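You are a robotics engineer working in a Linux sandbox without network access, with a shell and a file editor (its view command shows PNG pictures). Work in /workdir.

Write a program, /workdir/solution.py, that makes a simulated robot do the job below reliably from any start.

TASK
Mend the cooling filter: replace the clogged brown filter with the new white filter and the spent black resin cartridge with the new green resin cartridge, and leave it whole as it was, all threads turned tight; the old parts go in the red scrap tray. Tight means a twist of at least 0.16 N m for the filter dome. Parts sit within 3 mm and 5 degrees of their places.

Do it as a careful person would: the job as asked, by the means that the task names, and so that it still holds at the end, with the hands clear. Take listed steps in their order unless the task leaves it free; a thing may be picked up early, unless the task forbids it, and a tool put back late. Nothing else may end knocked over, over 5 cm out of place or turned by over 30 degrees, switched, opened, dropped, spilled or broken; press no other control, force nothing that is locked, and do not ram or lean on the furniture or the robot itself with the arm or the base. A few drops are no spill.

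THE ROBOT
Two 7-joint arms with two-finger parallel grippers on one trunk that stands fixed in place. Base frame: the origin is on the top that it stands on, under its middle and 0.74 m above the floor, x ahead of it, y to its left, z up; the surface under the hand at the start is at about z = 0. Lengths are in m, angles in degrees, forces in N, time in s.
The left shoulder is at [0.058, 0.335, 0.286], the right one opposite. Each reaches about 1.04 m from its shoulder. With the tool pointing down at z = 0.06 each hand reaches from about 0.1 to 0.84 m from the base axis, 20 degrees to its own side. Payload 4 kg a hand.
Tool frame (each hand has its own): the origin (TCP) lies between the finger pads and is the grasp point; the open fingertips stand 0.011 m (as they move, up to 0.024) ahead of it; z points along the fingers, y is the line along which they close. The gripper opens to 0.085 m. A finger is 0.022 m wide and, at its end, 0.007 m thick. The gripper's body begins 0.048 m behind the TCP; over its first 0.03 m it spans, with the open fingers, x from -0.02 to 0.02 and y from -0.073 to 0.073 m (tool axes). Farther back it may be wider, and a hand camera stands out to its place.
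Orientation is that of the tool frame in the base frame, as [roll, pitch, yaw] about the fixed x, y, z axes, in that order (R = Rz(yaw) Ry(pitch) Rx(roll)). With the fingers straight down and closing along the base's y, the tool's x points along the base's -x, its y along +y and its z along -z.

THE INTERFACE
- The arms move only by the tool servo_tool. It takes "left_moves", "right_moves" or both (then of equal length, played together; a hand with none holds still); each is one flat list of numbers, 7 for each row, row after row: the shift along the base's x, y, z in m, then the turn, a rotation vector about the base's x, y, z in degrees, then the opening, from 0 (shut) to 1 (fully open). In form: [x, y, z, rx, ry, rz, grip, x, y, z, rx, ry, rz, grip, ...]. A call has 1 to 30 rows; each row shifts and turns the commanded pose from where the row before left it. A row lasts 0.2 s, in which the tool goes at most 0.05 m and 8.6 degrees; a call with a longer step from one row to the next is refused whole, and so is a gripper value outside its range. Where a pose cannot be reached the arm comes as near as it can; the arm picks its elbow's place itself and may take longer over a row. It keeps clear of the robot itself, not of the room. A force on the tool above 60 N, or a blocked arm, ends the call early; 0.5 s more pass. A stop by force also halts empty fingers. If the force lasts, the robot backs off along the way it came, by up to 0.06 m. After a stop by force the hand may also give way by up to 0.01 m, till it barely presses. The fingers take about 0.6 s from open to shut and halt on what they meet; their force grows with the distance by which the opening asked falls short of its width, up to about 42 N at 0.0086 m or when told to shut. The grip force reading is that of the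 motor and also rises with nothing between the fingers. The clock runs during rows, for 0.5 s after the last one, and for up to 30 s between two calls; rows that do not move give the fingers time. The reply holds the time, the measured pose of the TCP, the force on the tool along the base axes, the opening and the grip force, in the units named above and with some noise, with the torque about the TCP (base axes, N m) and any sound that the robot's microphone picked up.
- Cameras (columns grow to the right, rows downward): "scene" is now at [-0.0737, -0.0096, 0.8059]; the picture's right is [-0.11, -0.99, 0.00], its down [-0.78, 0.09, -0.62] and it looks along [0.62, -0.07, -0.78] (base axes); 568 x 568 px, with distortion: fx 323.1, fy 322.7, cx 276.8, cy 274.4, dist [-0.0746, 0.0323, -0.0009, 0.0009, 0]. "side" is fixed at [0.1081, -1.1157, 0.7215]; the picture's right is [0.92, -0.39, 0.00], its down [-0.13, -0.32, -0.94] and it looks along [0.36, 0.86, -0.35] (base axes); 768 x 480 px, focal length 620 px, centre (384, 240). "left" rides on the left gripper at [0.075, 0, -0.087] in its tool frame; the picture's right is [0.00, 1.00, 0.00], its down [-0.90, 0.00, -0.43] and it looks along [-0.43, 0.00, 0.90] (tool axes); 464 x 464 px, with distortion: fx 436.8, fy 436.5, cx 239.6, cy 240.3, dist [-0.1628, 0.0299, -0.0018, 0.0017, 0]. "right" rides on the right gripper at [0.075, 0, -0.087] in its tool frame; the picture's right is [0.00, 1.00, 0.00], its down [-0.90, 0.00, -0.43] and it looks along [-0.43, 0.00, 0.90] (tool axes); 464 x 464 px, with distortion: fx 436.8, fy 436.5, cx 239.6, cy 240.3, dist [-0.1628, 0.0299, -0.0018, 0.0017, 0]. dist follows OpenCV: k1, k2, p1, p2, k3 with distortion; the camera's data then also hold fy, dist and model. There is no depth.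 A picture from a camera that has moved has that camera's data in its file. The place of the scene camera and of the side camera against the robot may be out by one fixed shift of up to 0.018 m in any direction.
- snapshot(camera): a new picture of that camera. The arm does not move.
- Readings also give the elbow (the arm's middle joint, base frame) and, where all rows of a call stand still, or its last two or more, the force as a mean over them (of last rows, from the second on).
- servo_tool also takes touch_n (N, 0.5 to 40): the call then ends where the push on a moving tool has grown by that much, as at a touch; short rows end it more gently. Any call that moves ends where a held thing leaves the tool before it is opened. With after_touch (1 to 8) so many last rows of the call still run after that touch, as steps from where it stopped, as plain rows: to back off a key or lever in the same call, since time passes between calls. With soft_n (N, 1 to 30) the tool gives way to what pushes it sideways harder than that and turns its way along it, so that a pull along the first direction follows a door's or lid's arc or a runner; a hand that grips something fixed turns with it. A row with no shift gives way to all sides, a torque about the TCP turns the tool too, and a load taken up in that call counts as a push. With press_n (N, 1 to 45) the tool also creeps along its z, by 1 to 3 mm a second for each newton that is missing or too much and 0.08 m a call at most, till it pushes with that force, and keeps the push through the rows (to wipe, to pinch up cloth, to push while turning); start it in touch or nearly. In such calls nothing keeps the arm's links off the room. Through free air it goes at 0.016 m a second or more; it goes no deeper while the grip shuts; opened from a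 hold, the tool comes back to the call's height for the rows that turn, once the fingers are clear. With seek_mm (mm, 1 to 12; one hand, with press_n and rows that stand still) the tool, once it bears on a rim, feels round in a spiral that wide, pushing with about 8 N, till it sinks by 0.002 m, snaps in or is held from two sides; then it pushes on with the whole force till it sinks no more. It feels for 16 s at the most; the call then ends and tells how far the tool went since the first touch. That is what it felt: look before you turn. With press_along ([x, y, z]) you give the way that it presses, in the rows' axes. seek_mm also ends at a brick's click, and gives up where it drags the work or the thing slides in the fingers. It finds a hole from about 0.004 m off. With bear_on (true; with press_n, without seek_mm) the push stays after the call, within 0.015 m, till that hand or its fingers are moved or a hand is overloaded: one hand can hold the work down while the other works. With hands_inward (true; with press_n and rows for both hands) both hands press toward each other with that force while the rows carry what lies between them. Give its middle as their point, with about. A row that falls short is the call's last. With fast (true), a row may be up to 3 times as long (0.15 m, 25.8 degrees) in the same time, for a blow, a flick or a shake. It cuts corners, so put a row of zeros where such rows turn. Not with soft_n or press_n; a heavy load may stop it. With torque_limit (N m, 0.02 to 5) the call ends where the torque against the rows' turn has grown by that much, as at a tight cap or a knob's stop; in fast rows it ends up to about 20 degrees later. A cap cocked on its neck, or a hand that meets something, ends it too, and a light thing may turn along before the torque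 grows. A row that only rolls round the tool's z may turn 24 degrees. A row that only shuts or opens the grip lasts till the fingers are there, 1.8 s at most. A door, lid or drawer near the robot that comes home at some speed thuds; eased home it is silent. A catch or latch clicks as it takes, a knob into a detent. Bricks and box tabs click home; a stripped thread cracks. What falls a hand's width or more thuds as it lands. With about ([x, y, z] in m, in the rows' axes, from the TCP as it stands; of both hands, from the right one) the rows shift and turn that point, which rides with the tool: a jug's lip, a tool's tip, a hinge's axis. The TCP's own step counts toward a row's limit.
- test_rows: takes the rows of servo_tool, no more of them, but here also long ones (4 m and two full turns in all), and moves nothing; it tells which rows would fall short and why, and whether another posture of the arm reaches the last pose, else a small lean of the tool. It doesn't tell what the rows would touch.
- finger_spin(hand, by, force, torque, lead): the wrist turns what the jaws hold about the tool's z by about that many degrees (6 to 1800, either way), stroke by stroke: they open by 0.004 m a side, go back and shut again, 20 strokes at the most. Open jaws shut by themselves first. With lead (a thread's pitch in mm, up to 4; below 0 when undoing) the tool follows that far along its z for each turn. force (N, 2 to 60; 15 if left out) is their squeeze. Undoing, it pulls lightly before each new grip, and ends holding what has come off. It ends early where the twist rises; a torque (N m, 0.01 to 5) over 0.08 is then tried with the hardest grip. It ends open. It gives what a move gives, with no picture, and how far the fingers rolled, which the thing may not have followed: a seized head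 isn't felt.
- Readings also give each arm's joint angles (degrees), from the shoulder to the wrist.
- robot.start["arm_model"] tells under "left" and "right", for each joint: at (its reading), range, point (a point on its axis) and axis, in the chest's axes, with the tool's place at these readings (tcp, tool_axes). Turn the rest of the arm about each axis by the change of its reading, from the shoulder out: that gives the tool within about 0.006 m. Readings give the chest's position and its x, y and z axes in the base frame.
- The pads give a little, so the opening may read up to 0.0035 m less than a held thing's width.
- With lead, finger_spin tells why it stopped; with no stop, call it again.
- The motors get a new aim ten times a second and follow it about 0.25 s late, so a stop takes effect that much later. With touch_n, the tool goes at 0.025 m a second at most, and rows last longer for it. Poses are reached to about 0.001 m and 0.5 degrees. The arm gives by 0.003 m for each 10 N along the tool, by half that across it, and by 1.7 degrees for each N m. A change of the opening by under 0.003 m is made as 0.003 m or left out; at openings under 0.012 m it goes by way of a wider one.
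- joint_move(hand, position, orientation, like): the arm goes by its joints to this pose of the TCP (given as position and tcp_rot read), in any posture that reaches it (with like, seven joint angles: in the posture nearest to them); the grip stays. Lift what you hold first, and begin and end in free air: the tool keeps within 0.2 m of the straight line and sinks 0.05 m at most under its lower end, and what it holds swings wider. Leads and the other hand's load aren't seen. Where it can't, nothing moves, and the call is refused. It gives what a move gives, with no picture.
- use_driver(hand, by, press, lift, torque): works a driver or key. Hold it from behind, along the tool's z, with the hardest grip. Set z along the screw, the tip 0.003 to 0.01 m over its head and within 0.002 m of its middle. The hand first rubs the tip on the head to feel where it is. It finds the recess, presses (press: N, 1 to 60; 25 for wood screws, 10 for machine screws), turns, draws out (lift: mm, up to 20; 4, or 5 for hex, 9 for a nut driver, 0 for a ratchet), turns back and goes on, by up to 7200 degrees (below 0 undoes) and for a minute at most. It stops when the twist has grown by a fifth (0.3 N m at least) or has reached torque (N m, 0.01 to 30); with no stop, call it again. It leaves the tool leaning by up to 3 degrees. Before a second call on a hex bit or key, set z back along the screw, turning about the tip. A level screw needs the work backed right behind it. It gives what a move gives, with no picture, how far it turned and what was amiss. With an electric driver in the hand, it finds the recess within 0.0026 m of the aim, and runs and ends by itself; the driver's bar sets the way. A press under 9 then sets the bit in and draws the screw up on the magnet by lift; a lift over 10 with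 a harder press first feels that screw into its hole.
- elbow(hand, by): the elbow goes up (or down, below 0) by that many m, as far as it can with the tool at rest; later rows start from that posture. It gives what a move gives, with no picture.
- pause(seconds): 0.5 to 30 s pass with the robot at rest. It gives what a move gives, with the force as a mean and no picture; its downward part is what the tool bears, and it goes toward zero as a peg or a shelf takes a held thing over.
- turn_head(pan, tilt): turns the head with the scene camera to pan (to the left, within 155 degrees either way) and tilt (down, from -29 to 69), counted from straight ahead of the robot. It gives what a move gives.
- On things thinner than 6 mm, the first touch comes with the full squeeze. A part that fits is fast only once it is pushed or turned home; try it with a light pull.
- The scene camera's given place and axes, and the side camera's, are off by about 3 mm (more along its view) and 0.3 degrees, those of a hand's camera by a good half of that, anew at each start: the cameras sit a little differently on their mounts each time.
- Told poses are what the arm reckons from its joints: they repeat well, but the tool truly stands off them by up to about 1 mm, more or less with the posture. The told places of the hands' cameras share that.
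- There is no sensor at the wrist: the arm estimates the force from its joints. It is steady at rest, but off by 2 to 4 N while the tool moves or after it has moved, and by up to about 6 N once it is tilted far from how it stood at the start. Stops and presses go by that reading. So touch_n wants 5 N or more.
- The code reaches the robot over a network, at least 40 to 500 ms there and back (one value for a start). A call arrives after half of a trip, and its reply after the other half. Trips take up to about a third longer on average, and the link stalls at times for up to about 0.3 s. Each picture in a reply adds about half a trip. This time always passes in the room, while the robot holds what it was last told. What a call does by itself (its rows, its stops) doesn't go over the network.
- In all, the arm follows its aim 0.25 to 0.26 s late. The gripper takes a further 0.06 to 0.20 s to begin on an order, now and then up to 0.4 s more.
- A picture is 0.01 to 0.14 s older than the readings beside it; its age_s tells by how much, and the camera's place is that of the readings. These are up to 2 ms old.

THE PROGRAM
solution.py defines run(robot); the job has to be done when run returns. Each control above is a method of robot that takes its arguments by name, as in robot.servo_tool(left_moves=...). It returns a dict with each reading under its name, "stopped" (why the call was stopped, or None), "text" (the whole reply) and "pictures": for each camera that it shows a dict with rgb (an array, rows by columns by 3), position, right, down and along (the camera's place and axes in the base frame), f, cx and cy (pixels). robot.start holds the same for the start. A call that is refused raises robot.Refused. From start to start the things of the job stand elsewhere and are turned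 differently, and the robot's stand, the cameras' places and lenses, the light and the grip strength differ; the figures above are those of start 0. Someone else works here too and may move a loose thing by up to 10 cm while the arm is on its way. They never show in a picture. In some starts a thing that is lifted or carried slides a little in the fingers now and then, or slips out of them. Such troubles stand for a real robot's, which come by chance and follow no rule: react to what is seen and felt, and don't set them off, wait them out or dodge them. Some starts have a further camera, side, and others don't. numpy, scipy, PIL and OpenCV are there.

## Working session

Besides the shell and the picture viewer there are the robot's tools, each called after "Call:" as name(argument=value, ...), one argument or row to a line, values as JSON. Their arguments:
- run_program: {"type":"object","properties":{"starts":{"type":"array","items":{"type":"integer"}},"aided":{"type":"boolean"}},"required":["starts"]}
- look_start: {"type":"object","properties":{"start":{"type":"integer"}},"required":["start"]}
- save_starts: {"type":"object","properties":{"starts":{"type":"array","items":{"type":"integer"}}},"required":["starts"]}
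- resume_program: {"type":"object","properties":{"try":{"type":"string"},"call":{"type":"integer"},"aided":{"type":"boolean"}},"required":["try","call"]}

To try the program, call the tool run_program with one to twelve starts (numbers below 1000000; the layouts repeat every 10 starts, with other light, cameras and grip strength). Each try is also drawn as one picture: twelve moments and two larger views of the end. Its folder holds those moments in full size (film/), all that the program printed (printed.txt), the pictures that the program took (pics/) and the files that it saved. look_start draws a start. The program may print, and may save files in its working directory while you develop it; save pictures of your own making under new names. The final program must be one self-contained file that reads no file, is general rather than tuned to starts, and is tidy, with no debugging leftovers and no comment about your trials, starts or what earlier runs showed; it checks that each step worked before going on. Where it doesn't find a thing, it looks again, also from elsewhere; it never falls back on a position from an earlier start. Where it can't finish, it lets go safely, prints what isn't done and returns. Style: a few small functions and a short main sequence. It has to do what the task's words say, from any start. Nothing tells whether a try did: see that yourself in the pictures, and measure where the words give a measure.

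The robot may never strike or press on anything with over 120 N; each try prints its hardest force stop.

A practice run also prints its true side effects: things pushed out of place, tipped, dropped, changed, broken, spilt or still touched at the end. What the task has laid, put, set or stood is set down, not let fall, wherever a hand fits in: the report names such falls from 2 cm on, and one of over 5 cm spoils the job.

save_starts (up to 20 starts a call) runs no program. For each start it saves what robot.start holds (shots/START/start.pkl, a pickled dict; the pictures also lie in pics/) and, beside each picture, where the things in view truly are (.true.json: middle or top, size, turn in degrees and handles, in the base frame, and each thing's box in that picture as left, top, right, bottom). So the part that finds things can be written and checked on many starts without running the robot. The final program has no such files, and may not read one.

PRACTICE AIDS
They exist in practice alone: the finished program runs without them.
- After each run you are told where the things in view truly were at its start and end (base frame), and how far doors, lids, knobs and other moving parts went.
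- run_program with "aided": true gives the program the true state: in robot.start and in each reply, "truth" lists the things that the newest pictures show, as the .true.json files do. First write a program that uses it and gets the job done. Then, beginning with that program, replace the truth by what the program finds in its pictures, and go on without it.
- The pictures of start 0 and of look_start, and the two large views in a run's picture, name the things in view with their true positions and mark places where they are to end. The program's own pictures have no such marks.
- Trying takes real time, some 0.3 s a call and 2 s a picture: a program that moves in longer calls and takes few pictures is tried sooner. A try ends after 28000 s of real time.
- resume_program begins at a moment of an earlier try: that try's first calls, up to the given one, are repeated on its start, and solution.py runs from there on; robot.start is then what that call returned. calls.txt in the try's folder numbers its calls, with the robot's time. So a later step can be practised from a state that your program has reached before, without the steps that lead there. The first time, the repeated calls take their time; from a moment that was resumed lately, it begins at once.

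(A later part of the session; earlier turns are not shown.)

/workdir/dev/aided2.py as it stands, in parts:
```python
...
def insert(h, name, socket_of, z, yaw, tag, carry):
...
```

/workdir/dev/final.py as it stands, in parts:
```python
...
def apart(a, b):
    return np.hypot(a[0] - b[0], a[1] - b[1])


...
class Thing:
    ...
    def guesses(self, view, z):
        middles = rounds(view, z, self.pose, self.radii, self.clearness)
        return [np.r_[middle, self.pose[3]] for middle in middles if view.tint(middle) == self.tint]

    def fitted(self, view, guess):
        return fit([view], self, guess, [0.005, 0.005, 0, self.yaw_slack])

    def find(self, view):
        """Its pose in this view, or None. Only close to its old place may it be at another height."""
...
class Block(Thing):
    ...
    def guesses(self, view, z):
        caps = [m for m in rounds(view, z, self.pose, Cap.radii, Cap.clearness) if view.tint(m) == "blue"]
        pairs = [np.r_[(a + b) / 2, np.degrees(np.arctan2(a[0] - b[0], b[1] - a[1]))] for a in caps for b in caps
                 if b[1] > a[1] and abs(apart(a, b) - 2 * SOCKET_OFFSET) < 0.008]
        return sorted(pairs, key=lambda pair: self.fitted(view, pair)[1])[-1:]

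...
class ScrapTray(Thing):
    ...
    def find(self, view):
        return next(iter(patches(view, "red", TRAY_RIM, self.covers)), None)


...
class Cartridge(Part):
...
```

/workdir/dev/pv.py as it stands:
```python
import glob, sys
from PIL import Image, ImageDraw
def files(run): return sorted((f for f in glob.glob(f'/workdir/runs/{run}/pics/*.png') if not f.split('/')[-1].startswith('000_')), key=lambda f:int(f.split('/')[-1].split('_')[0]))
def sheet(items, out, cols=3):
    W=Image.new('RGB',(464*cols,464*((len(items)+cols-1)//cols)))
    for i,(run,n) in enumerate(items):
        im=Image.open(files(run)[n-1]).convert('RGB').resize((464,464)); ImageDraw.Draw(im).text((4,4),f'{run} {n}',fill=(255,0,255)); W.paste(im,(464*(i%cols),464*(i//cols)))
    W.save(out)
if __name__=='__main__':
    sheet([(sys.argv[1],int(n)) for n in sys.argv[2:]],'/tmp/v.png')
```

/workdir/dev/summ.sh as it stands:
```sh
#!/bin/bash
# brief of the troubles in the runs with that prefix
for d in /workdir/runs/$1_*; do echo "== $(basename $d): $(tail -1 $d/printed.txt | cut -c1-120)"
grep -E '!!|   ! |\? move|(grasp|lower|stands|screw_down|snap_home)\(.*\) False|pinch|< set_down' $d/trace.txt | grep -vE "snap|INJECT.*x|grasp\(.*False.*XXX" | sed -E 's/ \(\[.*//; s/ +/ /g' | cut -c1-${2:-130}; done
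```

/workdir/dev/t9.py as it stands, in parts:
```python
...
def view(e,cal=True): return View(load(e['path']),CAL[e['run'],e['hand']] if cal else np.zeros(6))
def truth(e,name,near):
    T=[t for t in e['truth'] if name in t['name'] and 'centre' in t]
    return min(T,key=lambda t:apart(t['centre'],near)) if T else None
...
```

```bash
cd /workdir/dev && ./summ.sh 023 120 | grep -vE '!! (bare_spot|scrap_spot|socket_spot|neck_spot|lower|grasp|take|bring|stand_up)'
```

```text
== 023_start0: Stopped: the brown cartridge is not to be seen. Not done: replace the filter; replace the resin cartridge; screw the dom
 78.0 ! right ['heard: pop']
 188.4 !! INJECT drop dome [ 0.4285 -0.1129 0.3115]
 191.3 ! right ['heard: thud']
 233.3 = pinch(R dome 0) True [ 0.4497 -0.1785 0.0351] -179.3 0.05
 262.8 < set_down(R (0.37, 0.25) -90 85) None [ 0.3347 -0.2834 0.2798] -89.6 0.0616
 262.8 = grasp(R dome) False [ 0.3347 -0.2834 0.2798] -89.6 0.0616
 425.4 ? move retried left 3 [ 0.4606 -0.236 0.34 ] [ 0.4452 -0.1837 0.3388] (np.float64(67.22052539346646), 0)
 432.5 ? move retried left 3 [ 0.5606 -0.106 0.34 ] [ 0.5471 -0.088 0.3384] (np.float64(67.22052539346646), 0)
 443.9 ? move retried left 3 [ 0.4606 -0.236 0.34 ] [ 0.4422 -0.1804 0.3404] (0, 0)
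 451.4 ? move retried left 3 [ 0.5606 -0.106 0.34 ] [ 0.5469 -0.0878 0.3389] (0, 0)
 455.2 ? move retried left 3 [ 0.5 -0.2 0.34] [ 0.5443 -0.0915 0.3387] (0, 0)
== 023_start2: The cooling filter is mended.
 92.1 ! right ['heard: pop']
 408.6 !! INJECT drop brown cartridge [0.4684 0.098 0.2979]
 469.5 = pinch(L brown cartridge 0) True [0.3334 0.2979 0.0246] 298.3 0.0367
 507.8 < set_down(L (0.37, 0.25) 90 85) None [0.3316 0.3695 0.25 ] 89.7 0.058
 507.8 = grasp(L brown cartridge) False [0.3316 0.3695 0.25 ] 89.7 0.058
 899.7 !! INJECT drop dome [0.4817 0.0564 0.2802]
 955.1 = pinch(L dome 0) False [0.4854 0.1649 0.1094] 298.4 0.0605
 975.7 = pinch(L dome 180) False [0.4977 0.1411 0.1098] 118.6 0.0605
 975.7 = grasp(L dome) False [0.4977 0.1411 0.1098] 118.6 0.0605
1024.6 = pinch(L dome 0) False [0.4832 0.1656 0.1103] 299.0 0.0605
1044.9 = pinch(L dome 180) False [0.4997 0.1418 0.1086] 119.3 0.0605
1044.9 = grasp(L dome) False [0.4997 0.1418 0.1086] 119.3 0.0605
1093.9 = pinch(L dome 0) False [0.4834 0.1645 0.11 ] 299.4 0.0605
1114.3 = pinch(L dome 180) False [0.4983 0.14 0.1093] 119.2 0.0605
1114.3 = grasp(L dome) False [0.4983 0.14 0.1093] 119.2 0.0605
1163.1 = pinch(L dome 0) False [0.4822 0.1653 0.1096] 299.5 0.0605
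1192.5 = pinch(L dome 180) True [0.497 0.1411 0.0663] 119.5 0.0493
1220.6 < set_down(L (0.37, 0.25) 90 0) None [0.3365 0.4552 0.2808] 90.0 0.0625
1220.6 = grasp(L dome) False [0.3365 0.4552 0.2808] 90.0 0.0625
1270.0 = pinch(L dome 0) True [0.337 0.466 0.0221] 270.6 0.0488
1305.3 < set_down(L (0.37, 0.25) 90 85) None [0.3321 0.3693 0.28 ] 90.0 0.062
1305.3 = grasp(L dome) False [0.3321 0.3693 0.28 ] 90.0 0.062
== 023_start3: The cooling filter is mended.
 80.4 ! right ['heard: pop']
 297.4 !! INJECT drop dome [0.4363 0.1252 0.294 ]
 489.4 !! INJECT drop black cartridge [0.4471 0.3007 0.3326]
 536.3 = pinch(L black cartridge 0) False [0.5084 0.236 0.0647] 129.9 0.0476
 559.2 = pinch(L black cartridge 180) True [0.4662 0.2839 0.0285] 310.2 0.0364
 594.6 < set_down(L (0.37, 0.25) 90 0) None [0.3218 0.4562 0.2505] 89.6 0.058
 594.6 = grasp(L black cartridge) False [0.3218 0.4562 0.2505] 89.6 0.058
 633.5 = pinch(L black cartridge 0) True [0.3252 0.4646 0.0242] 89.5 0.0364
 659.7 < set_down(L (0.37, 0.25) 90 85) None [0.3211 0.4596 0.2499] 90.2 0.058
 659.7 = grasp(L black cartridge) False [0.3211 0.4596 0.2499] 90.2 0.058
 943.5 = pinch(L dome 0) True [0.3639 0.1678 0.022 ] 18.8 0.0508
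 969.8 < set_down(L (0.37, 0.25) 90 85) None [0.3213 0.4602 0.28 ] 90.4 0.062
 969.8 = grasp(L dome) False [0.3213 0.4602 0.28 ] 90.4 0.062
== 023_start4: Stopped: the green cartridge can't be picked up. Not done: replace the resin cartridge; screw the domes on tight; put th
 81.9 ! right ['heard: pop']
 508.4 !! INJECT drop green cartridge [0.4546 0.0501 0.2482]
 546.6 ? move retried right 3 [0.6677 0.0338 0.25 ] [0.6229 0.0431 0.2728] (0, 0)
 563.7 ? move retried right 3 [0.6654 0.0035 0.25 ] [0.6606 0.0042 0.2493] (np.float64(-274.5783441962322), 0)
 563.7 = pinch(R green cartridge 0) False [0.6606 0.0042 0.2493] -259.9 0.0474
 570.9 ? move retried right 3 [0.6703 0.0643 0.25 ] [0.6583 0.0187 0.2471] (np.float64(-94.57834419623214), 0)
 570.9 = pinch(R green cartridge 180) False [0.6583 0.0187 0.2471] -212.7 0.0474
 570.9 = grasp(R green cartridge) False [0.6583 0.0187 0.2471] -212.7 0.0474
 577.7 ? move retried right 3 [0.6678 0.0339 0.25 ] [0.6581 0.0233 0.2462] (np.float64(-45.0), 0)
 581.2 ? move retried right 3 [0.6678 0.0339 0.34 ] [0.656 0.0225 0.2603] (np.float64(-45.0), 0)
 592.8 ? move retried right 3 [0.6278 0.1639 0.34 ] [ 0.6272 -0.0347 0.3396] (np.float64(-45.0), 0)
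 595.8 ? move retried right 3 [0.7278 0.0339 0.34 ] [ 0.6272 -0.0348 0.3395] (np.float64(-45.0), 0)
 604.7 ? move retried right 3 [0.6678 0.0339 0.25 ] [ 0.6399 -0.0088 0.3022] (0, 0)
 608.0 ? move retried right 3 [0.6678 0.0337 0.25 ] [ 0.6424 -0.0036 0.2948] (0, 0)
 611.5 ? move retried right 3 [0.6674 0.0338 0.25 ] [0.6457 0.0018 0.2856] (0, 0)
 615.1 ? move retried right 3 [0.6677 0.0337 0.25 ] [0.6476 0.0065 0.2783] (0, 0)
 618.9 ? move retried right 3 [0.6674 0.0338 0.25 ] [0.6501 0.0117 0.2709] (0, 0)
 622.9 ? move retried right 3 [0.6678 0.0336 0.25 ] [0.6518 0.0161 0.2639] (0, 0)
 635.9 ? move retried right 3 [0.665 0.0035 0.25 ] [0.6609 0.0023 0.2498] (np.float64(-274.52754242830895), 0)
 635.9 = pinch(R green cartridge 0) False [0.6609 0.0023 0.2498] -247.9 0.0474
 640.4 ? move retried right 3 [0.6698 0.0643 0.25 ] [0.6583 0.0187 0.2476] (np.float64(-94.52754242830895), 0)
 640.4 = pinch(R green cartridge 180) False [0.6583 0.0187 0.2476] -201.0 0.0474
 640.4 = grasp(R green cartridge) False [0.6583 0.0187 0.2476] -201.0 0.0474
 645.8 ? move retried right 3 [0.6674 0.0339 0.25 ] [0.6582 0.0238 0.2472] (np.float64(-45.0), 0)
 649.0 ? move retried right 3 [0.6674 0.0339 0.34 ] [0.6551 0.0228 0.261 ] (np.float64(-45.0), 0)
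 657.1 ? move retried right 1 [0.5874 0.0339 0.34 ] [0.5889 0.0337 0.3385] (np.float64(-45.0), 0)
 662.9 ? move retried right 3 [0.6274 0.1639 0.34 ] [ 0.6274 -0.0363 0.3394] (np.float64(-45.0), 0)
 665.9 ? move retried right 3 [0.7274 0.0339 0.34 ] [ 0.6274 -0.0363 0.3395] (np.float64(-45.0), 0)
 675.3 ? move retried right 3 [0.6674 0.0339 0.25 ] [ 0.6417 -0.0065 0.2963] (0, 0)
 678.8 ? move retried right 3 [0.6677 0.0337 0.25 ] [ 0.6449 -0.0009 0.2887] (0, 0)
 682.4 ? move retried right 3 [0.6675 0.0337 0.25 ] [0.6468 0.0044 0.2806] (0, 0)
 686.2 ? move retried right 3 [0.6676 0.0336 0.25 ] [0.6497 0.0096 0.2723] (0, 0)
 690.3 ? move retried right 3 [0.6673 0.0338 0.25 ] [0.6515 0.0149 0.2653] (0, 0)
 703.0 ? move retried right 3 [0.6651 0.0034 0.25 ] [0.6607 0.0031 0.2509] (np.float64(-274.6180044019578), 0)
 703.0 = pinch(R green cartridge 0) False [0.6607 0.0031 0.2509] -243.3 0.0474
 707.5 ? move retried right 3 [0.67 0.0642 0.25 ] [0.6585 0.0184 0.2485] (np.float64(-94.61800440195782), 0)
 707.5 = pinch(R green cartridge 180) False [0.6585 0.0184 0.2485] -199.9 0.0474
 707.5 = grasp(R green cartridge) False [0.6585 0.0184 0.2485] -199.9 0.0474
 712.8 ? move retried right 3 [0.6675 0.0338 0.25 ] [0.658 0.0224 0.247 ] (np.float64(-45.0), 0)
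 716.0 ? move retried right 3 [0.6675 0.0338 0.34 ] [0.6561 0.0217 0.2612] (np.float64(-45.0), 0)
 725.1 ? move retried right 3 [0.6275 0.1638 0.34 ] [ 0.6258 -0.0261 0.3393] (np.float64(-45.0), 0)
 728.1 ? move retried right 3 [0.7275 0.0338 0.34 ] [ 0.6257 -0.0261 0.3394] (np.float64(-45.0), 0)
 735.3 ? move retried right 3 [0.6675 0.0338 0.25 ] [0.6429 0.0019 0.2932] (0, 0)
 739.6 ? move retried right 3 [0.6674 0.0338 0.25 ] [0.6494 0.0123 0.2735] (0, 0)
 743.9 ? move retried right 3 [0.6675 0.0338 0.25 ] [0.652 0.0179 0.2637] (0, 0)
 755.3 ? move retried right 3 [0.665 0.0036 0.25 ] [0.6606 0.0033 0.2499] (np.float64(-274.53423197379607), 0)
 755.3 = pinch(R green cartridge 0) False [0.6606 0.0033 0.2499] -242.5 0.0474
 759.6 ? move retried right 3 [0.6698 0.0644 0.25 ] [0.6581 0.0178 0.2484] (np.float64(-94.53423197379607), 0)
 759.6 = pinch(R green cartridge 180) False [0.6581 0.0178 0.2484] -201.7 0.0474
 759.6 = grasp(R green cartridge) False [0.6581 0.0178 0.2484] -201.7 0.0474
 765.0 ? move retried right 3 [0.6674 0.034 0.25 ] [0.6578 0.0227 0.247 ] (np.float64(-45.0), 0)
 768.2 ? move retried right 3 [0.6674 0.034 0.34 ] [0.656 0.0218 0.2609] (np.float64(-45.0), 0)
 777.2 ? move retried right 3 [0.6274 0.164 0.34 ] [ 0.6261 -0.0284 0.3396] (np.float64(-45.0), 0)
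 780.4 ? move retried right 3 [0.7274 0.034 0.34 ] [ 0.6266 -0.0282 0.3392] (np.float64(-45.0), 0)
 793.5 ? move retried right 3 [0.6674 0.034 0.25 ] [0.6439 0.0029 0.2895] (0, 0)
 798.0 ? move retried right 3 [0.6675 0.0337 0.25 ] [0.6495 0.0132 0.2721] (0, 0)
 802.3 ? move retried right 3 [0.6674 0.0339 0.25 ] [0.6522 0.0179 0.2632] (0, 0)
 814.5 ? move retried right 3 [0.6651 0.0036 0.25 ] [0.6612 0.0033 0.2486] (np.float64(-274.53806888625184), 0)
 814.5 = pinch(R green cartridge 0) False [0.6612 0.0033 0.2486] -255.1 0.0474
 819.0 ? move retried right 3 [0.67 0.0644 0.25 ] [0.6587 0.0178 0.2468] (np.float64(-94.53806888625184), 0)
 819.0 = pinch(R green cartridge 180) False [0.6587 0.0178 0.2468] -208.1 0.0474
 819.0 = grasp(R green cartridge) False [0.6587 0.0178 0.2468] -208.1 0.0474
 824.4 ? move retried right 3 [0.6675 0.034 0.25 ] [0.6579 0.023 0.2466] (np.float64(-45.0), 0)
 827.6 ? move retried right 3 [0.6675 0.034 0.34 ] [0.6558 0.0221 0.2601] (np.float64(-45.0), 0)
 841.2 ? move retried right 3 [0.6275 0.164 0.34 ] [ 0.6274 -0.0363 0.3407] (np.float64(-45.0), 0)
 844.2 ? move retried right 3 [0.7275 0.034 0.34 ] [ 0.6274 -0.0363 0.3407] (np.float64(-45.0), 0)
 853.7 ? move retried right 3 [0.6675 0.034 0.25 ] [ 0.6414 -0.0062 0.2971] (0, 0)
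 857.4 ? move retried right 3 [0.6675 0.0339 0.25 ] [ 0.6443 -0.0009 0.29 ] (0, 0)
 860.9 ? move retried right 3 [0.6677 0.0338 0.25 ] [0.6467 0.0048 0.2818] (0, 0)
 864.7 ? move retried right 3 [0.6675 0.0337 0.25 ] [0.6493 0.01 0.2734] (0, 0)
 868.8 ? move retried right 3 [0.6675 0.0338 0.25 ] [0.6513 0.0144 0.2665] (0, 0)
 882.4 ? move retried right 3 [0.665 0.0037 0.25 ] [0.6609 0.0025 0.2489] (np.float64(-274.46498957923905), 0)
 882.4 = pinch(R green cartridge 0) False [0.6609 0.0025 0.2489] -253.8 0.0474
 886.9 ? move retried right 3 [0.6697 0.0645 0.25 ] [0.659 0.018 0.2473] (np.float64(-94.46498957923905), 0)
 886.9 = pinch(R green cartridge 180) False [0.659 0.018 0.2473] -206.8 0.0474
 886.9 = grasp(R green cartridge) False [0.659 0.018 0.2473] -206.8 0.0474
== 023_start5: Stopped: the dome can't be picked up. Not done: unscrew the domes; replace the filter; replace the resin cartridge; scre
 77.1 ! right ['heard: pop']
 282.4 !! INJECT drop dome [0.4546 0.0846 0.3003]
 332.8 = pinch(L dome 0) True [0.3397 0.1108 0.0209] 299.1 0.0486
 365.9 < set_down(L (0.37, 0.25) 90 85) None [0.3293 0.3712 0.2798] 90.0 0.0621
 365.9 = grasp(L dome) False [0.3293 0.3712 0.2798] 90.0 0.0621
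 406.8 ? move retried left 1 [0.343 0.0393 0.158 ] [0.3447 0.0401 0.1604] (np.float64(0.0),)
 412.3 = lower(L [0.343 0.0393 0.113 0. ]) False [0.3436 0.0393 0.3356] 0.0 0.04
 414.8 ? move retried left 1 [0.37 0.12 0.34] [0.3706 0.1193 0.3394] (0, 0)
 426.2 < set_down(L) None [0.3449 0.0393 0.2801] 0.4 0.0624
 435.2 ? move retried left 3 [ 0.3053 -0.0904 0.34 ] [0.2742 0.0155 0.3414] (np.float64(0.0), 0)
 444.9 ? move retried left 3 [ 0.364 -0.0434 0.28 ] [0.3529 0.0231 0.282 ] (0, 0)
 449.7 ? move retried left 3 [ 0.3678 -0.0574 0.28 ] [0.356 0.0181 0.2833] (np.float64(102.74378906621331), 0)
 449.7 = pinch(L dome 0) False [0.356 0.0181 0.2833] 11.0 0.0624
 457.2 ? move retried left 3 [ 0.3614 -0.0292 0.28 ] [0.3636 0.0118 0.286 ] (np.float64(282.7437890662133), 0)
 457.2 = pinch(L dome 180) False [0.3636 0.0118 0.286 ] 69.6 0.0624
 457.2 = grasp(L dome) False [0.3636 0.0118 0.286 ] 69.6 0.0624
 460.3 ? move retried left 3 [ 0.3646 -0.0433 0.28 ] [0.3655 0.0086 0.2868] (np.float64(0.0), 0)
 463.1 ? move retried left 3 [ 0.3646 -0.0433 0.34 ] [0.369 0.0062 0.2926] (np.float64(0.0), 0)
 465.9 ? move retried left 3 [ 0.2846 -0.0433 0.34 ] [0.367 0.0032 0.2973] (np.float64(0.0), 0)
 468.7 ? move retried left 3 [ 0.3246 -0.1733 0.34 ] [ 0.3679 -0.0004 0.2996] (np.float64(0.0), 0)
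 475.7 ? move retried left 3 [ 0.4246 -0.0433 0.34 ] [0.373 0.0282 0.3416] (np.float64(0.0), 0)
 478.5 ? move retried left 3 [ 0.3646 -0.0433 0.28 ] [0.373 0.026 0.3399] (0, 0)
 482.6 ? move retried left 3 [ 0.3678 -0.0577 0.28 ] [0.3744 0.0216 0.3361] (np.float64(102.88937270418143), 0)
 482.6 = pinch(L dome 0) False [0.3744 0.0216 0.3361] 9.3 0.0624
 489.9 ? move retried left 3 [ 0.3613 -0.0294 0.28 ] [0.3765 0.0126 0.3254] (np.float64(282.8893727041814), 0)
 489.9 = pinch(L dome 180) False [0.3765 0.0126 0.3254] 81.0 0.0624
 489.9 = grasp(L dome) False [0.3765 0.0126 0.3254] 81.0 0.0624
 493.1 ? move retried left 3 [ 0.3645 -0.0436 0.28 ] [0.3765 0.0101 0.3215] (np.float64(0.0), 0)
 496.1 ? move retried left 3 [ 0.3645 -0.0436 0.34 ] [0.379 0.0083 0.3243] (np.float64(0.0), 0)
 498.9 ? move retried left 3 [ 0.2845 -0.0436 0.34 ] [0.3725 0.005 0.327 ] (np.float64(0.0), 0)
 501.7 ? move retried left 3 [ 0.3245 -0.1736 0.34 ] [0.3735 0.0022 0.3294] (np.float64(0.0), 0)
 508.6 ? move retried left 3 [ 0.4245 -0.0436 0.34 ] [0.37 0.0291 0.3407] (np.float64(0.0), 0)
 511.5 ? move retried left 3 [ 0.3645 -0.0436 0.28 ] [0.3707 0.0273 0.3399] (0, 0)
 515.5 ? move retried left 3 [ 0.3668 -0.0582 0.28 ] [0.3714 0.0209 0.3336] (np.float64(101.97118379118211), 0)
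 515.5 = pinch(L dome 0) False [0.3714 0.0209 0.3336] 11.9 0.0624
 522.3 ? move retried left 3 [ 0.3608 -0.0298 0.28 ] [0.3699 0.0137 0.32 ] (np.float64(281.9711837911821), 0)
 522.3 = pinch(L dome 180) False [0.3699 0.0137 0.32 ] 87.7 0.0624
 522.3 = grasp(L dome) False [0.3699 0.0137 0.32 ] 87.7 0.0624
 525.4 ? move retried left 3 [ 0.3638 -0.044 0.28 ] [0.3704 0.0107 0.3167] (np.float64(0.0), 0)
 528.2 ? move retried left 3 [ 0.3638 -0.044 0.34 ] [0.3729 0.0078 0.3198] (np.float64(0.0), 0)
 531.0 ? move retried left 3 [ 0.2838 -0.044 0.34 ] [0.3678 0.0049 0.3236] (np.float64(0.0), 0)
 533.8 ? move retried left 3 [ 0.3238 -0.174 0.34 ] [0.3695 0.0023 0.3247] (np.float64(0.0), 0)
 540.9 ? move retried left 3 [ 0.4238 -0.044 0.34 ] [0.3695 0.0283 0.3418] (np.float64(0.0), 0)
 543.7 ? move retried left 3 [ 0.3638 -0.044 0.28 ] [0.3715 0.0264 0.3399] (0, 0)
 547.7 ? move retried left 3 [ 0.3678 -0.0577 0.28 ] [0.3727 0.0221 0.3365] (np.float64(102.85600379187349), 0)
 547.7 = pinch(L dome 0) False [0.3727 0.0221 0.3365] 9.0 0.0624
 554.9 ? move retried left 3 [ 0.3614 -0.0295 0.28 ] [0.374 0.0135 0.3251] (np.float64(282.8560037918735), 0)
 554.9 = pinch(L dome 180) False [0.374 0.0135 0.3251] 77.9 0.0624
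 554.9 = grasp(L dome) False [0.374 0.0135 0.3251] 77.9 0.0624
 558.1 ? move retried left 3 [ 0.3646 -0.0436 0.28 ] [0.3742 0.0117 0.3235] (np.float64(0.0), 0)
 561.0 ? move retried left 3 [ 0.3646 -0.0436 0.34 ] [0.3763 0.0083 0.3273] (np.float64(0.0), 0)
 563.8 ? move retried left 3 [ 0.2846 -0.0436 0.34 ] [0.3689 0.0048 0.3304] (np.float64(0.0), 0)
 566.6 ? move retried left 3 [ 0.3246 -0.1736 0.34 ] [0.3706 0.0015 0.3321] (np.float64(0.0), 0)
 573.4 ? move retried left 3 [ 0.4246 -0.0436 0.34 ] [0.3713 0.0284 0.341 ] (np.float64(0.0), 0)
 576.4 ? move retried left 3 [ 0.3646 -0.0436 0.28 ] [0.3726 0.0259 0.3402] (0, 0)
 580.2 ? move retried left 3 [ 0.3677 -0.0581 0.28 ] [0.3728 0.0205 0.3343] (np.float64(102.88162420029033), 0)
 580.2 = pinch(L dome 0) False [0.3728 0.0205 0.3343] 11.2 0.0624
 587.3 ? move retried left 3 [ 0.3613 -0.0298 0.28 ] [0.3738 0.0142 0.3236] (np.float64(282.88162420029033), 0)
 587.3 = pinch(L dome 180) False [0.3738 0.0142 0.3236] 76.4 0.0624
 587.3 = grasp(L dome) False [0.3738 0.0142 0.3236] 76.4 0.0624
 590.6 ? move retried left 3 [ 0.3645 -0.0439 0.28 ] [0.374 0.0114 0.3214] (np.float64(0.0), 0)
 593.4 ? move retried left 3 [ 0.3645 -0.0439 0.34 ] [0.375 0.0095 0.3246] (np.float64(0.0), 0)
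 596.2 ? move retried left 3 [ 0.2845 -0.0439 0.34 ] [0.3648 0.0058 0.3266] (np.float64(0.0), 0)
 599.0 ? move retried left 3 [ 0.3245 -0.1739 0.34 ] [0.3659 0.0017 0.3292] (np.float64(0.0), 0)
 605.7 ? move retried left 3 [ 0.4245 -0.0439 0.34 ] [0.3717 0.0289 0.3413] (np.float64(0.0), 0)
 608.5 ? move retried left 3 [ 0.3645 -0.0439 0.28 ] [0.3717 0.0264 0.3389] (0, 0)
 612.6 ? move retried left 3 [ 0.3668 -0.0582 0.28 ] [0.3732 0.0202 0.3342] (np.float64(101.98784145771245), 0)
 612.6 = pinch(L dome 0) False [0.3732 0.0202 0.3342] 12.1 0.0624
 620.3 ? move retried left 3 [ 0.3607 -0.0298 0.28 ] [0.3721 0.0128 0.3212] (np.float64(281.9878414577124), 0)
 620.3 = pinch(L dome 180) False [0.3721 0.0128 0.3212] 83.2 0.0624
 620.3 = grasp(L dome) False [0.3721 0.0128 0.3212] 83.2 0.0624
== 023_start6: Stopped: the dome is not to be seen. Not done: screw the domes on tight; put the locking bar back.
 86.1 ! right ['heard: pop']
 486.0 !! INJECT drop black cartridge [0.5064 0.1207 0.2903]
 537.3 = pinch(L black cartridge 0) False [0.4875 0.2272 0.0644] 282.4 0.0476
 561.3 = pinch(L black cartridge 180) False [0.4985 0.1661 0.0645] 102.3 0.0473
 561.3 = grasp(L black cartridge) False [0.4985 0.1661 0.0645] 102.3 0.0473
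 609.0 = pinch(L black cartridge 0) False [0.4879 0.2355 0.0688] 281.5 0.0476
 632.4 = pinch(L black cartridge 180) False [0.4994 0.1756 0.0533] 101.8 0.0473
 632.4 = grasp(L black cartridge) False [0.4994 0.1756 0.0533] 101.8 0.0473
 680.4 = pinch(L black cartridge 0) True [0.4897 0.2266 0.0286] 280.9 0.0364
 716.3 < set_down(L (0.37, 0.25) 90 85) None [0.333 0.3708 0.2506] 90.0 0.0581
 716.3 = grasp(L black cartridge) False [0.333 0.3708 0.2506] 90.0 0.0581
 980.8 !! INJECT drop dome [0.4554 0.1027 0.2818]
 985.8 ! left ['heard: thud, thud, thud, thud']
1035.2 ? move retried left 3 [ 0.5 -0.2 0.34] [ 0.4816 -0.1545 0.3387] (0, 0)
== 023_start7: The cooling filter is mended.
 61.6 ? move retried left 1 [0.42 0.38 0.32] [0.4209 0.3795 0.3195] (0, 0)
 100.3 ! right ['heard: pop']
 554.2 !! INJECT drop green cartridge [ 0.471 -0.0784 0.248 ]
 775.4 !! INJECT drop dome [0.3688 0.0797 0.2816]
 823.4 = pinch(L dome 0) True [ 0.4048 -0.1044 0.0291] 19.9 0.0492
 853.6 < set_down(L (0.37, 0.25) 90 85) None [0.3331 0.3121 0.2801] 89.8 0.0619
 853.6 = grasp(L dome) False [0.3331 0.3121 0.2801] 89.8 0.0619
== 023_start8: Stopped: the white cartridge can't be picked up. Not done: replace the filter; replace the resin cartridge; screw the do
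 86.1 ! right ['heard: pop']
 428.7 !! INJECT drop white cartridge [ 0.5068 -0.2908 0.2493]
 452.9 = grasp(R white cartridge) False [ 0.4438 -0.1454 0.08 ] -45.0 0.0584
 466.7 = grasp(R white cartridge) False [ 0.4438 -0.1456 0.0798] -45.0 0.0584
 480.4 = grasp(R white cartridge) False [ 0.4442 -0.1454 0.0803] -45.0 0.0584
 494.3 = grasp(R white cartridge) False [ 0.4431 -0.1447 0.0835] -45.0 0.0584
 508.1 = grasp(R white cartridge) False [ 0.443 -0.1442 0.0823] -45.0 0.0584
 524.0 = grasp(R white cartridge) False [ 0.4438 -0.1441 0.0817] -45.0 0.0584
```

```bash
cd /workdir/runs && sed -n '/> take(L brown/,$p' 023_start0/trace.txt | cut -c1-190 | head -14; echo; sed -n '/= pinch/,$p' 023_start5/trace.txt | cut -c1-230 | head -32; echo;  sed -n '/INJECT/,$p' 023_start8/trace.txt | cut -c1-130 | head -14
```

```text
 412.5 > take(L brown cartridge)
 416.9   = find(brown cartridge) None q 0.69 pic 47
 418.8   = find(brown cartridge) None q 0.69 pic 48
 420.6   = find(brown cartridge) None q 0.69 pic 49
 425.4      ? move retried left 3 [ 0.4606 -0.236   0.34  ] [ 0.4452 -0.1837  0.3388] (np.float64(67.22052539346646), 0) ([0.7, -2.2, 0.6], -0.23, [52, 60, -43, 3, 42, 117, 59])
 425.4   = find(brown cartridge) None q 0.69 pic 50
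 428.3   = find(brown cartridge) None q 0.69 pic 51
 432.5      ? move retried left 3 [ 0.5606 -0.106   0.34  ] [ 0.5471 -0.088   0.3384] (np.float64(67.22052539346646), 0) ([0.4, -0.2, -1.0], 0.04, [40, 60, -42, 2, 41, 117, 71])
 432.5   = find(brown cartridge) None q 0.69 pic 52
 432.5   > stand_up(L brown cartridge)
 435.8     = find(brown cartridge) None q 0.69 pic 53
 437.8     = find(brown cartridge) None q 0.69 pic 54
 439.9     = find(brown cartridge) None q 0.69 pic 55
 443.9        ? move retried left 3 [ 0.4606 -0.236   0.34  ] [ 0.4422 -0.1804  0.3404] (0, 0) ([-0.8, -0.6, 0.3], -0.3, [52, 60, -42, 4, 41, 118, 125])

 332.8       = pinch(L dome 0) True [0.3397 0.1108 0.0209] 299.1 0.0486 ([1.8, -2.2, 1.8], -0.08, [63, 40, 35, 125, -49, 30, -109])
 336.0       > set_down(L (0.37, 0.25) 90 85)
 345.4         = bare_spot(L (0.37, 0.25)) [0.3311 0.3702 0.113  0.    ] [0.3678 0.3717 0.3382] 0.0 0.0486 ([1.6, -0.2, -0.1], -0.2, [94, -25, 75, 102, 24, 85, 157])
 362.8         = feel(L 0.015) True [0.3293 0.3719 0.0741] 90.0 0.0486 ([1.9, -0.8, -1.4], -0.59, [91, -91, 128, 102, 4, 74, 128])
 365.9       < set_down(L (0.37, 0.25) 90 85) None [0.3293 0.3712 0.2798] 90.0 0.0621 ([0.7, -1.2, -1.2], -0.5, [86, -69, 112, 109, -14, 81, 116])
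 365.9     < stand_up(L dome) None [0.3293 0.3712 0.2798] 90.0 0.0621 ([0.7, -1.2, -1.2], -0.5, [86, -69, 112, 109, -14, 81, 116])
 365.9     = grasp(L dome) False [0.3293 0.3712 0.2798] 90.0 0.0621 ([0.7, -1.2, -1.2], -0.5, [86, -69, 112, 109, -14, 81, 116])
 370.8     = find(dome) [0.3285 0.386  0.113  0.    ] q 1.0 pic 40
 372.3     = find(dome) [0.3287 0.3861 0.113  0.    ] q 1.0 pic 41
 383.5     = feel(L 0.11800000000000001) False [0.3287 0.3858 0.118 ] 0.0 0.0621 ([0.4, -0.6, 1.1], -0.13, [109, -48, 91, 135, 58, 61, 125])
 383.5     = measure(dome) [0.3282 0.3865 0.1148 0.    ] q 0.76 pic 42
 388.3     = grasp(L dome) True [0.3286 0.3859 0.12  ] 0.0 0.04 ([-0.2, -0.3, 0.7], 0.01, [109, -47, 90, 135, 57, 61, 125])
 389.4     = feel(L 0.13483872008766407) False [0.3283 0.3861 0.1348] 0.0 0.04 ([0.5, 0.5, -1.3], -0.25, [107, -46, 87, 133, 54, 63, 127])
 389.4     = loosen(dome L) None [0.3283 0.3861 0.1348] 0.0 0.04 ([0.5, 0.5, -1.3], -0.25, [107, -46, 87, 133, 54, 63, 127])
 391.6   < take(L dome) None [0.3281 0.3861 0.2799] 0.0 0.04 ([1.2, 0.4, -1.0], -0.09, [95, -40, 64, 116, 36, 85, 140])
 393.8   = bare_spot(L) [0.343  0.0393 0.113  0.    ] [0.37   0.1191 0.3402] 0.0 0.04 ([1.3, -0.4, -0.7], -0.14, [154, -23, 97, 92, 24, 85, 121])
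 404.8   = feel(L 0.158) False [0.3456 0.0413 0.1632] 0.0 0.04 ([1.1, 0.7, -0.8], 0.0, [175, -50, 97, 109, 53, 73, 84])
 404.8   = in_hand(L) [0.3457 0.0412 0.1579 0.    ] [0.3456 0.0413 0.1632] 0.0 0.04 ([1.1, 0.7, -0.8], 0.0, [175, -50, 97, 109, 53, 73, 84]) q 0.75 pic 44
 406.8      ? move retried left 1 [0.343  0.0393 0.158 ] [0.3447 0.0401 0.1604] (np.float64(0.0),) ([0.7, 0.1, -0.1], -0.14, [175, -54, 93, 109, 56, 76, 81])
 409.9   = feel(L 0.10600000000000001) False [0.3438 0.0397 0.1612] 0.0 0.04 ([0.2, 0.8, 0.0], -0.19, [175, -53, 94, 109, 56, 75, 81])
 412.3   = lower(L [0.343  0.0393 0.113  0.    ]) False [0.3436 0.0393 0.3356] 0.0 0.04 ([0.5, -0.6, -0.8], -0.13, [173, -42, 82, 88, 42, 96, 92])
 412.3   > set_down(L)
 414.8        ? move retried left 1 [0.37 0.12 0.34] [0.3706 0.1193 0.3394] (0, 0) ([0.4, 0.2, -0.4], -0.05, [156, -38, 80, 92, 38, 94, 104])
 414.8     = bare_spot(L ()) [0.3424 0.0377 0.113  0.    ] [0.3706 0.1193 0.3394] 0.0 0.04 ([0.4, 0.2, -0.4], -0.05, [156, -38, 80, 92, 38, 94, 104])
 423.7     = feel(L 0.015) False [0.3453 0.0396 0.1608] 0.0 0.04 ([-0.4, 0.1, -1.5], -0.06, [175, -58, 89, 109, 60, 80, 77])
 426.2   < set_down(L) None [0.3449 0.0393 0.2801] 0.4 0.0624 ([1.3, 0.6, -0.2], -0.13, [174, -49, 80, 96, 48, 93, 85])
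 426.2   > take(L dome)
 427.9     = find(dome) None q 0.19 pic 46
 429.7     = find(dome) None q 0.18 pic 47
 431.6     = find(dome) None q 0.21 pic 48
 435.2        ? move retried left 3 [ 0.3053 -0.0904  0.34  ] [0.2742 0.0155 0.3414] (np.float64(0.0), 0) ([1.2, -0.3, -0.3], -0.1, [175, -31, 88, 92, 30, 88, 92])
 435.2     = find(dome) None q 0.18 pic 49

 428.7   !! INJECT drop white cartridge [ 0.5068 -0.2908  0.2493]
 431.9   !! socket_spot(empty socket R) Dropped('the white cartridge slipped out of the fingers')
 431.9   > take(R white cartridge)
 434.4     = find(white cartridge) None q 0.76 pic 47
 436.6     = find(white cartridge) None q 0.76 pic 48
 438.8     = find(white cartridge) [  0.4429  -0.1633   0.085  -45.    ] q 0.69 pic 49
 441.2     = find(white cartridge) [  0.4443  -0.1476   0.085  -45.    ] q 0.46 pic 50
 443.0     = find(white cartridge) [  0.4439  -0.1459   0.085  -45.    ] q 0.47 pic 51
 452.9     = feel(R 0.08) False [ 0.4438 -0.1454  0.08  ] -45.0 0.0584 ([2.0, 0.7, 0.5], -0.11, [-13, 53, -64, 107, 56, 60, 59])
 452.9     = measure(white cartridge) None q 0.26 pic 52
 452.9     = grasp(R white cartridge) False [ 0.4438 -0.1454  0.08  ] -45.0 0.0584 ([2.0, 0.7, 0.5], -0.11, [-13, 53, -64, 107, 56
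 456.7     = find(white cartridge) [  0.444   -0.1457   0.085  -45.    ] q 0.51 pic 53
 466.7     = feel(R 0.08) False [ 0.4438 -0.1456  0.0798] -45.0 0.0584 ([3.2, 0.5, 1.2], -0.07, [-13, 53, -65, 107, 57, 60, 59])
 466.7     = measure(white cartridge) None q 0.23 pic 54
```

```bash
cd /workdir/runs && sed -n '/> bring(L dome/,/> take(L brown/p' 023_start0/trace.txt | cut -c1-200 | tail -22; sed -n '/INJECT/,/> bring(L dome/p' 023_start0/trace.txt | cut -c1-100 | head -12;  cd /workdir && python3 - <<'EOF'
import sys; sys.path.insert(0,'dev')
from pv import *
sheet([('023_start0',n) for n in (22,24,25,47)]+[('023_start8',n) for n in (49,51)],'/tmp/v.png')
EOF
```

```text
 310.4 > bring(L dome)
 310.4   > take(L dome)
 314.3     = find(dome) [ 0.4551  0.0055  0.151  67.2205] q 1.0 pic 40
 323.3     = feel(L 0.156) False [0.4554 0.0053 0.1543] 67.2 0.0624 ([-0.7, -1.4, 0.1], -0.06, [34, 36, -9, 86, 6, 59, 69])
 323.3     = measure(dome) [ 0.455   0.0054  0.1511 67.2205] q 0.75 pic 41
 326.1     = grasp(L dome) True [0.4553 0.0053 0.1543] 67.2 0.04 ([-0.5, -1.0, 0.5], -0.08, [34, 36, -9, 86, 6, 59, 69])
 378.2     = feel(L 0.18) False [0.4553 0.0058 0.179 ] 265.0 0.0396 ([-0.7, 0.5, -2.2], -0.34, [78, 54, 79, 86, -53, 83, -82])
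 378.2     = loosen(dome L) None [0.4553 0.0058 0.179 ] 265.0 0.0396 ([-0.7, 0.5, -2.2], -0.34, [78, 54, 79, 86, -53, 83, -82])
 380.0   < take(L dome) None [0.4545 0.006  0.2793] 265.0 0.0396 ([0.7, 0.2, -1.3], -0.38, [77, 47, 83, 75, -47, 94, -88])
 388.5   = bare_spot(L) [0.3336 0.1885 0.113  0.    ] [0.3688 0.1211 0.3409] 0.0 0.0396 ([0.7, -0.4, -0.9], -0.27, [61, 9, 32, 92, -5, 81, 151])
 397.5   = feel(L 0.158) False [0.3336 0.189  0.1576] 0.0 0.0396 ([0.4, -1.4, 0.8], -0.03, [54, 14, 32, 125, -10, 44, 164])
 397.5   = in_hand(L) [0.3335 0.1888 0.1539 0.    ] [0.3336 0.189  0.1576] 0.0 0.0396 ([0.4, -1.4, 0.8], -0.03, [54, 14, 32, 125, -10, 44, 164]) q 0.51 pic 43
 404.6   = feel(L 0.10600000000000001) True [0.3336 0.1878 0.1165] 0.5 0.0396 ([-0.4, 1.1, 0.5], -0.01, [43, 18, 19, 128, -10, 35, 164])
 404.6   = in_hand(L) [0.3336 0.1878 0.1132 0.4997] [0.3336 0.1878 0.1165] 0.5 0.0396 ([-0.4, 1.1, 0.5], -0.01, [43, 18, 19, 128, -10, 35, 164]) q 0.47 pic 44
 404.6   = lower(L [0.3336 0.1885 0.113  0.    ]) True [0.3336 0.1878 0.1165] 0.5 0.0396 ([-0.4, 1.1, 0.5], -0.01, [43, 18, 19, 128, -10, 35, 164])
 408.9   = measure(dome) [0.3328 0.1873 0.1135 0.    ] q 0.69 pic 46
 408.9   = stands(L dome) True [0.3333 0.1879 0.2798] 0.0 0.0624 ([-1.9, -0.9, -0.4], -0.26, [45, 2, 18, 110, 0, 68, 154])
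 408.9 < bring(L dome) None [0.3333 0.1879 0.2798] 0.0 0.0624 ([-1.9, -0.9, -0.4], -0.26, [45, 2, 18, 110, 0, 68, 154])
 412.5 > take(L brown cartridge)
 188.4   !! INJECT drop dome [ 0.4285 -0.1129  0.3115]
 191.3      ! right ['heard: thud']
 191.3   !! bare_spot(R) Dropped('the dome slipped out of the fingers')
 191.3   > take(R dome)
 193.8     = find(dome) None q 0.79 pic 24
 195.5     = find(dome) None q 0.3 pic 25
 197.4     = find(dome) None q 0.24 pic 26
 200.4     = find(dome) None q 0.24 pic 27
 203.8     = find(dome) None q 0.29 pic 28
 206.1     = find(dome) None q 0.29 pic 29
 206.1     > stand_up(R dome)
 208.3       = find(dome) [  0.4352  -0.1792   0.0241 181.5265] q 0.75 pic 30
```

View /tmp/v.png

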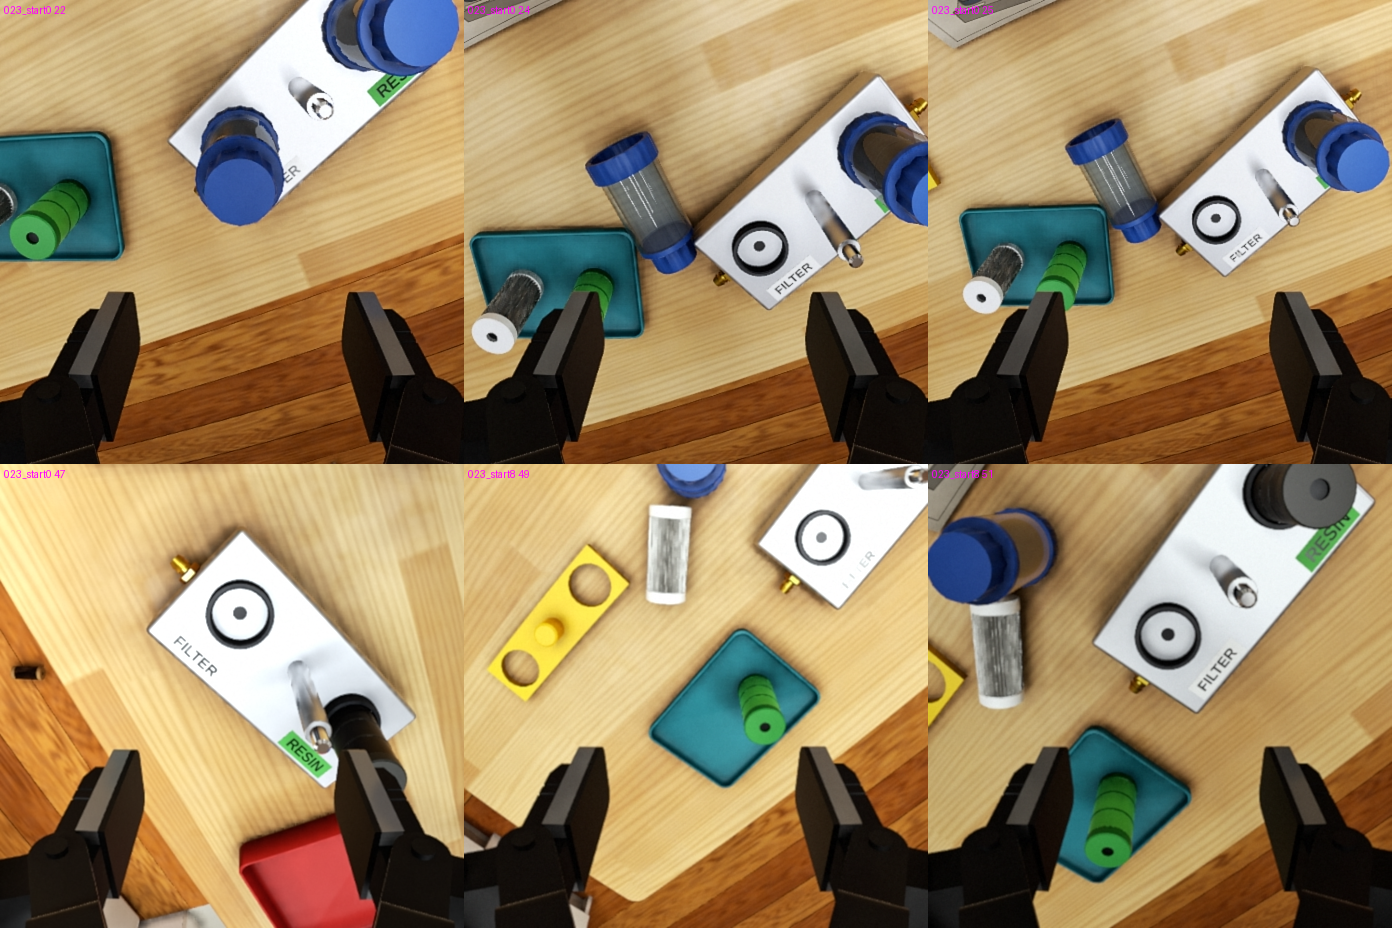

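```bash
cd /workdir/runs && python3 - <<'EOF'
import glob,re,numpy as np,collections
Q=collections.defaultdict(list)
for d in sorted(glob.glob('01[89]_*')+glob.glob('023_*')):
    J={'L':[],'R':[]}
    for l in open(d+'/trace.txt'):
        m=re.search(r'\((?:\S+ )?([LR])[ )].*\[(-?\d+(?:, -?\d+){6})\]\)',l)
        if m: J[m[1]].append(eval(m[2]))
        m=re.search(r'= (find|measure)\((\w+) cartridge\) \[.* q ([\d.]+)',l)
        if m and d<'020': Q[m[1],m[2]].append(float(m[3]))
    s=d
    for h in 'LR':
        a=np.array(J[h]); s+=f' | {h} j1 {a[:,0].min():4d} {a[:,0].max():4d} j2min {a[:,1].min():4d} j3 {a[:,2].min():4d} {a[:,2].max():4d} j4min {a[:,3].min():3d} j6 {a[:,5].min():3d} {a[:,5].max():3d}'
    print(s)
for k,v in sorted(Q.items()): print(k,len(v),sorted(v)[:6])
EOF
```

```text
018_start10 | L j1  -63   77 j2min    2 j3  -82   78 j4min  46 j6   3  92 | R j1  -88   41 j2min   14 j3 -112   22 j4min  74 j6  43 103
018_start2 | L j1  -64   67 j2min    2 j3  -86   68 j4min  57 j6  36  95 | R j1  -93   36 j2min   14 j3  -99    8 j4min  67 j6  52  93
018_start3 | L j1  -57   75 j2min   10 j3  -63   94 j4min  74 j6  31  93 | R j1  -84   57 j2min   15 j3 -101   31 j4min  50 j6  27  96
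018_start6 | L j1  -62   70 j2min    2 j3  -76   71 j4min  52 j6  16  90 | R j1  -84   30 j2min   15 j3 -113    1 j4min  66 j6  36 102
018_start8 | L j1  -59   79 j2min    2 j3  -79   74 j4min  42 j6  -8  92 | R j1  -84   42 j2min   15 j3 -111   26 j4min  82 j6  33 100
018_start9 | L j1  -64   65 j2min    8 j3  -84   65 j4min  49 j6  40  96 | R j1  -83   31 j2min   15 j3  -99    7 j4min  68 j6  35  97
019_start108 | L j1  -60   80 j2min    2 j3  -79   75 j4min  43 j6  -9  92 | R j1  -85   41 j2min   15 j3 -111   26 j4min  82 j6  35 101
019_start119 | L j1  -63   65 j2min    8 j3  -78   62 j4min  50 j6  41  96 | R j1  -83   29 j2min   15 j3 -107    4 j4min  67 j6  34  97
019_start20 | L j1  -53   77 j2min    2 j3  -65   78 j4min  46 j6   3  92 | R j1  -88   44 j2min   14 j3 -104   27 j4min  74 j6  48  94
019_start228 | L j1  -54   80 j2min   14 j3  -72   74 j4min  71 j6 -10  92 | R j1  -85    0 j2min   14 j3 -110  -49 j4min  88 j6  38 101
019_start31 | L j1  -63   62 j2min    3 j3  -77   76 j4min  70 j6  36  92 | R j1  -84   46 j2min   15 j3  -96   13 j4min  37 j6  37  98
019_start339 | L j1  -64   66 j2min    9 j3  -87   65 j4min  49 j6  42  96 | R j1  -85   31 j2min   15 j3 -108    6 j4min  68 j6  34  97
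019_start42 | L j1  -64   68 j2min    3 j3  -86   70 j4min  56 j6  36  95 | R j1  -92   34 j2min   14 j3 -106    7 j4min  66 j6  51 102
019_start53 | L j1  -63   74 j2min   10 j3  -81   89 j4min  73 j6  30  90 | R j1  -84   55 j2min   15 j3 -103   28 j4min  50 j6  34  96
019_start64 | L j1  -61   78 j2min   10 j3  -73   90 j4min  72 j6  26  91 | R j1  -84   39 j2min   14 j3 -111    2 j4min  61 j6  34 102
019_start75 | L j1  -63   68 j2min    9 j3  -79   77 j4min  67 j6  42  92 | R j1  -84   53 j2min   14 j3 -106   29 j4min  54 j6  36  96
019_start86 | L j1  -63   73 j2min    9 j3  -78   78 j4min  52 j6  16  93 | R j1  -84   31 j2min   14 j3 -111    2 j4min  65 j6  36 101
019_start97 | L j1  -58   75 j2min    2 j3  -66   90 j4min  71 j6  29  91 | R j1  -84   56 j2min   15 j3  -96   32 j4min  54 j6  34  94
023_start0 | L j1  -64   78 j2min    2 j3  -86   83 j4min  75 j6   4  94 | R j1  -88    6 j2min   14 j3 -117  -36 j4min  76 j6  39 102
023_start2 | L j1  -94   67 j2min    2 j3 -119   68 j4min  57 j6  10  98 | R j1  -93   35 j2min   14 j3 -106    8 j4min  67 j6  51 102
023_start3 | L j1  -96   78 j2min    9 j3 -113   94 j4min  73 j6  31  97 | R j1  -84   56 j2min   15 j3  -95   30 j4min  51 j6  34  94
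023_start4 | L j1  -58   77 j2min    9 j3  -65   88 j4min  72 j6  24  91 | R j1  -85   32 j2min   14 j3 -105  122 j4min   1 j6  37 112
023_start5 | L j1  -53  176 j2min  -91 j3  -57  128 j4min  74 j6  30 118 | R j1  -83   18 j2min   15 j3 -108  -40 j4min  71 j6  36 100
023_start6 | L j1  -92   71 j2min    2 j3 -110   73 j4min  52 j6  16  93 | R j1  -84   31 j2min   15 j3 -103    3 j4min  65 j6  36  93
023_start7 | L j1  -85   76 j2min    9 j3 -103   90 j4min  71 j6  28  90 | R j1  -84   54 j2min   15 j3 -104   28 j4min  54 j6  35  94
023_start8 | L j1  -55   80 j2min    8 j3  -73   77 j4min  43 j6 -10  94 | R j1  -84    1 j2min   15 j3 -110  -48 j4min  82 j6  36 101
('find', 'black') 17 [0.7, 0.74, 0.75, 0.76, 0.76, 0.76]
('find', 'brown') 17 [0.76, 0.76, 0.78, 0.79, 0.79, 0.81]
('find', 'green') 51 [0.51, 0.53, 0.66, 0.71, 0.76, 0.79]
('find', 'white') 50 [0.59, 0.71, 0.74, 0.76, 0.76, 0.78]
('measure', 'black') 34 [0.57, 0.59, 0.59, 0.59, 0.6, 0.61]
('measure', 'brown') 34 [0.59, 0.59, 0.61, 0.62, 0.64, 0.65]
('measure', 'green') 34 [0.59, 0.59, 0.6, 0.61, 0.61, 0.61]
('measure', 'white') 34 [0.68, 0.68, 0.69, 0.71, 0.75, 0.75]
```

```bash
cd /workdir/dev && cat > t15.py <<'EOF'
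from t9 import *
out=[]
for k in (0,1):
  for e in find('new_over',k=k):
    e0=find('old_reach0',['/workdir/runs/'+e['run']])[k]; c=truth(e0,('brown','black')[k],e0['pos'])['centre']; v=view(e); row=[]
    for z in (0.085,0.089,0.123,0.134):
        p=Cartridge('x',[c[0],c[1],z,0],'white'); qs=[p.fitted(v,g)[1] for g in p.guesses(v,z) if apart(g,c)<0.04]
        row.append(max(qs,default=0))
    out.append(row)
out=np.array(out); print(np.sort(out,0)[-8:].T)
EOF
python3 t15.py; grep -n -iE 'servo|snap' ../runs/023_start5/calls.txt | awk -F: '$0 ~ /36[2-9]\.|37[0-2]\./' | cut -c1-100 | head; sed -n '1,5p' ../runs/023_start5/calls.txt | cut -c1-150
```

```text
[[0.57 0.57 0.59 0.59 0.6  0.6  0.61 0.62]
 [0.61 0.61 0.62 0.62 0.62 0.62 0.62 0.64]
 [0.46 0.47 0.47 0.49 0.5  0.51 0.51 0.51]
 [0.39 0.39 0.39 0.4  0.41 0.41 0.45 0.45]]
202:202 362.8 s servo_tool
203:203 363.9 s servo_tool
204:204 365.9 s servo_tool
205:205 366.7 s servo_tool
206:206 370.8 s servo_tool
207:207 370.9 s snapshot
208:208 372.3 s servo_tool
209:209 372.4 s snapshot
1 3.0 s servo_tool
2 4.6 s servo_tool
3 4.6 s snapshot
4 6.3 s servo_tool
5 6.3 s snapshot
```

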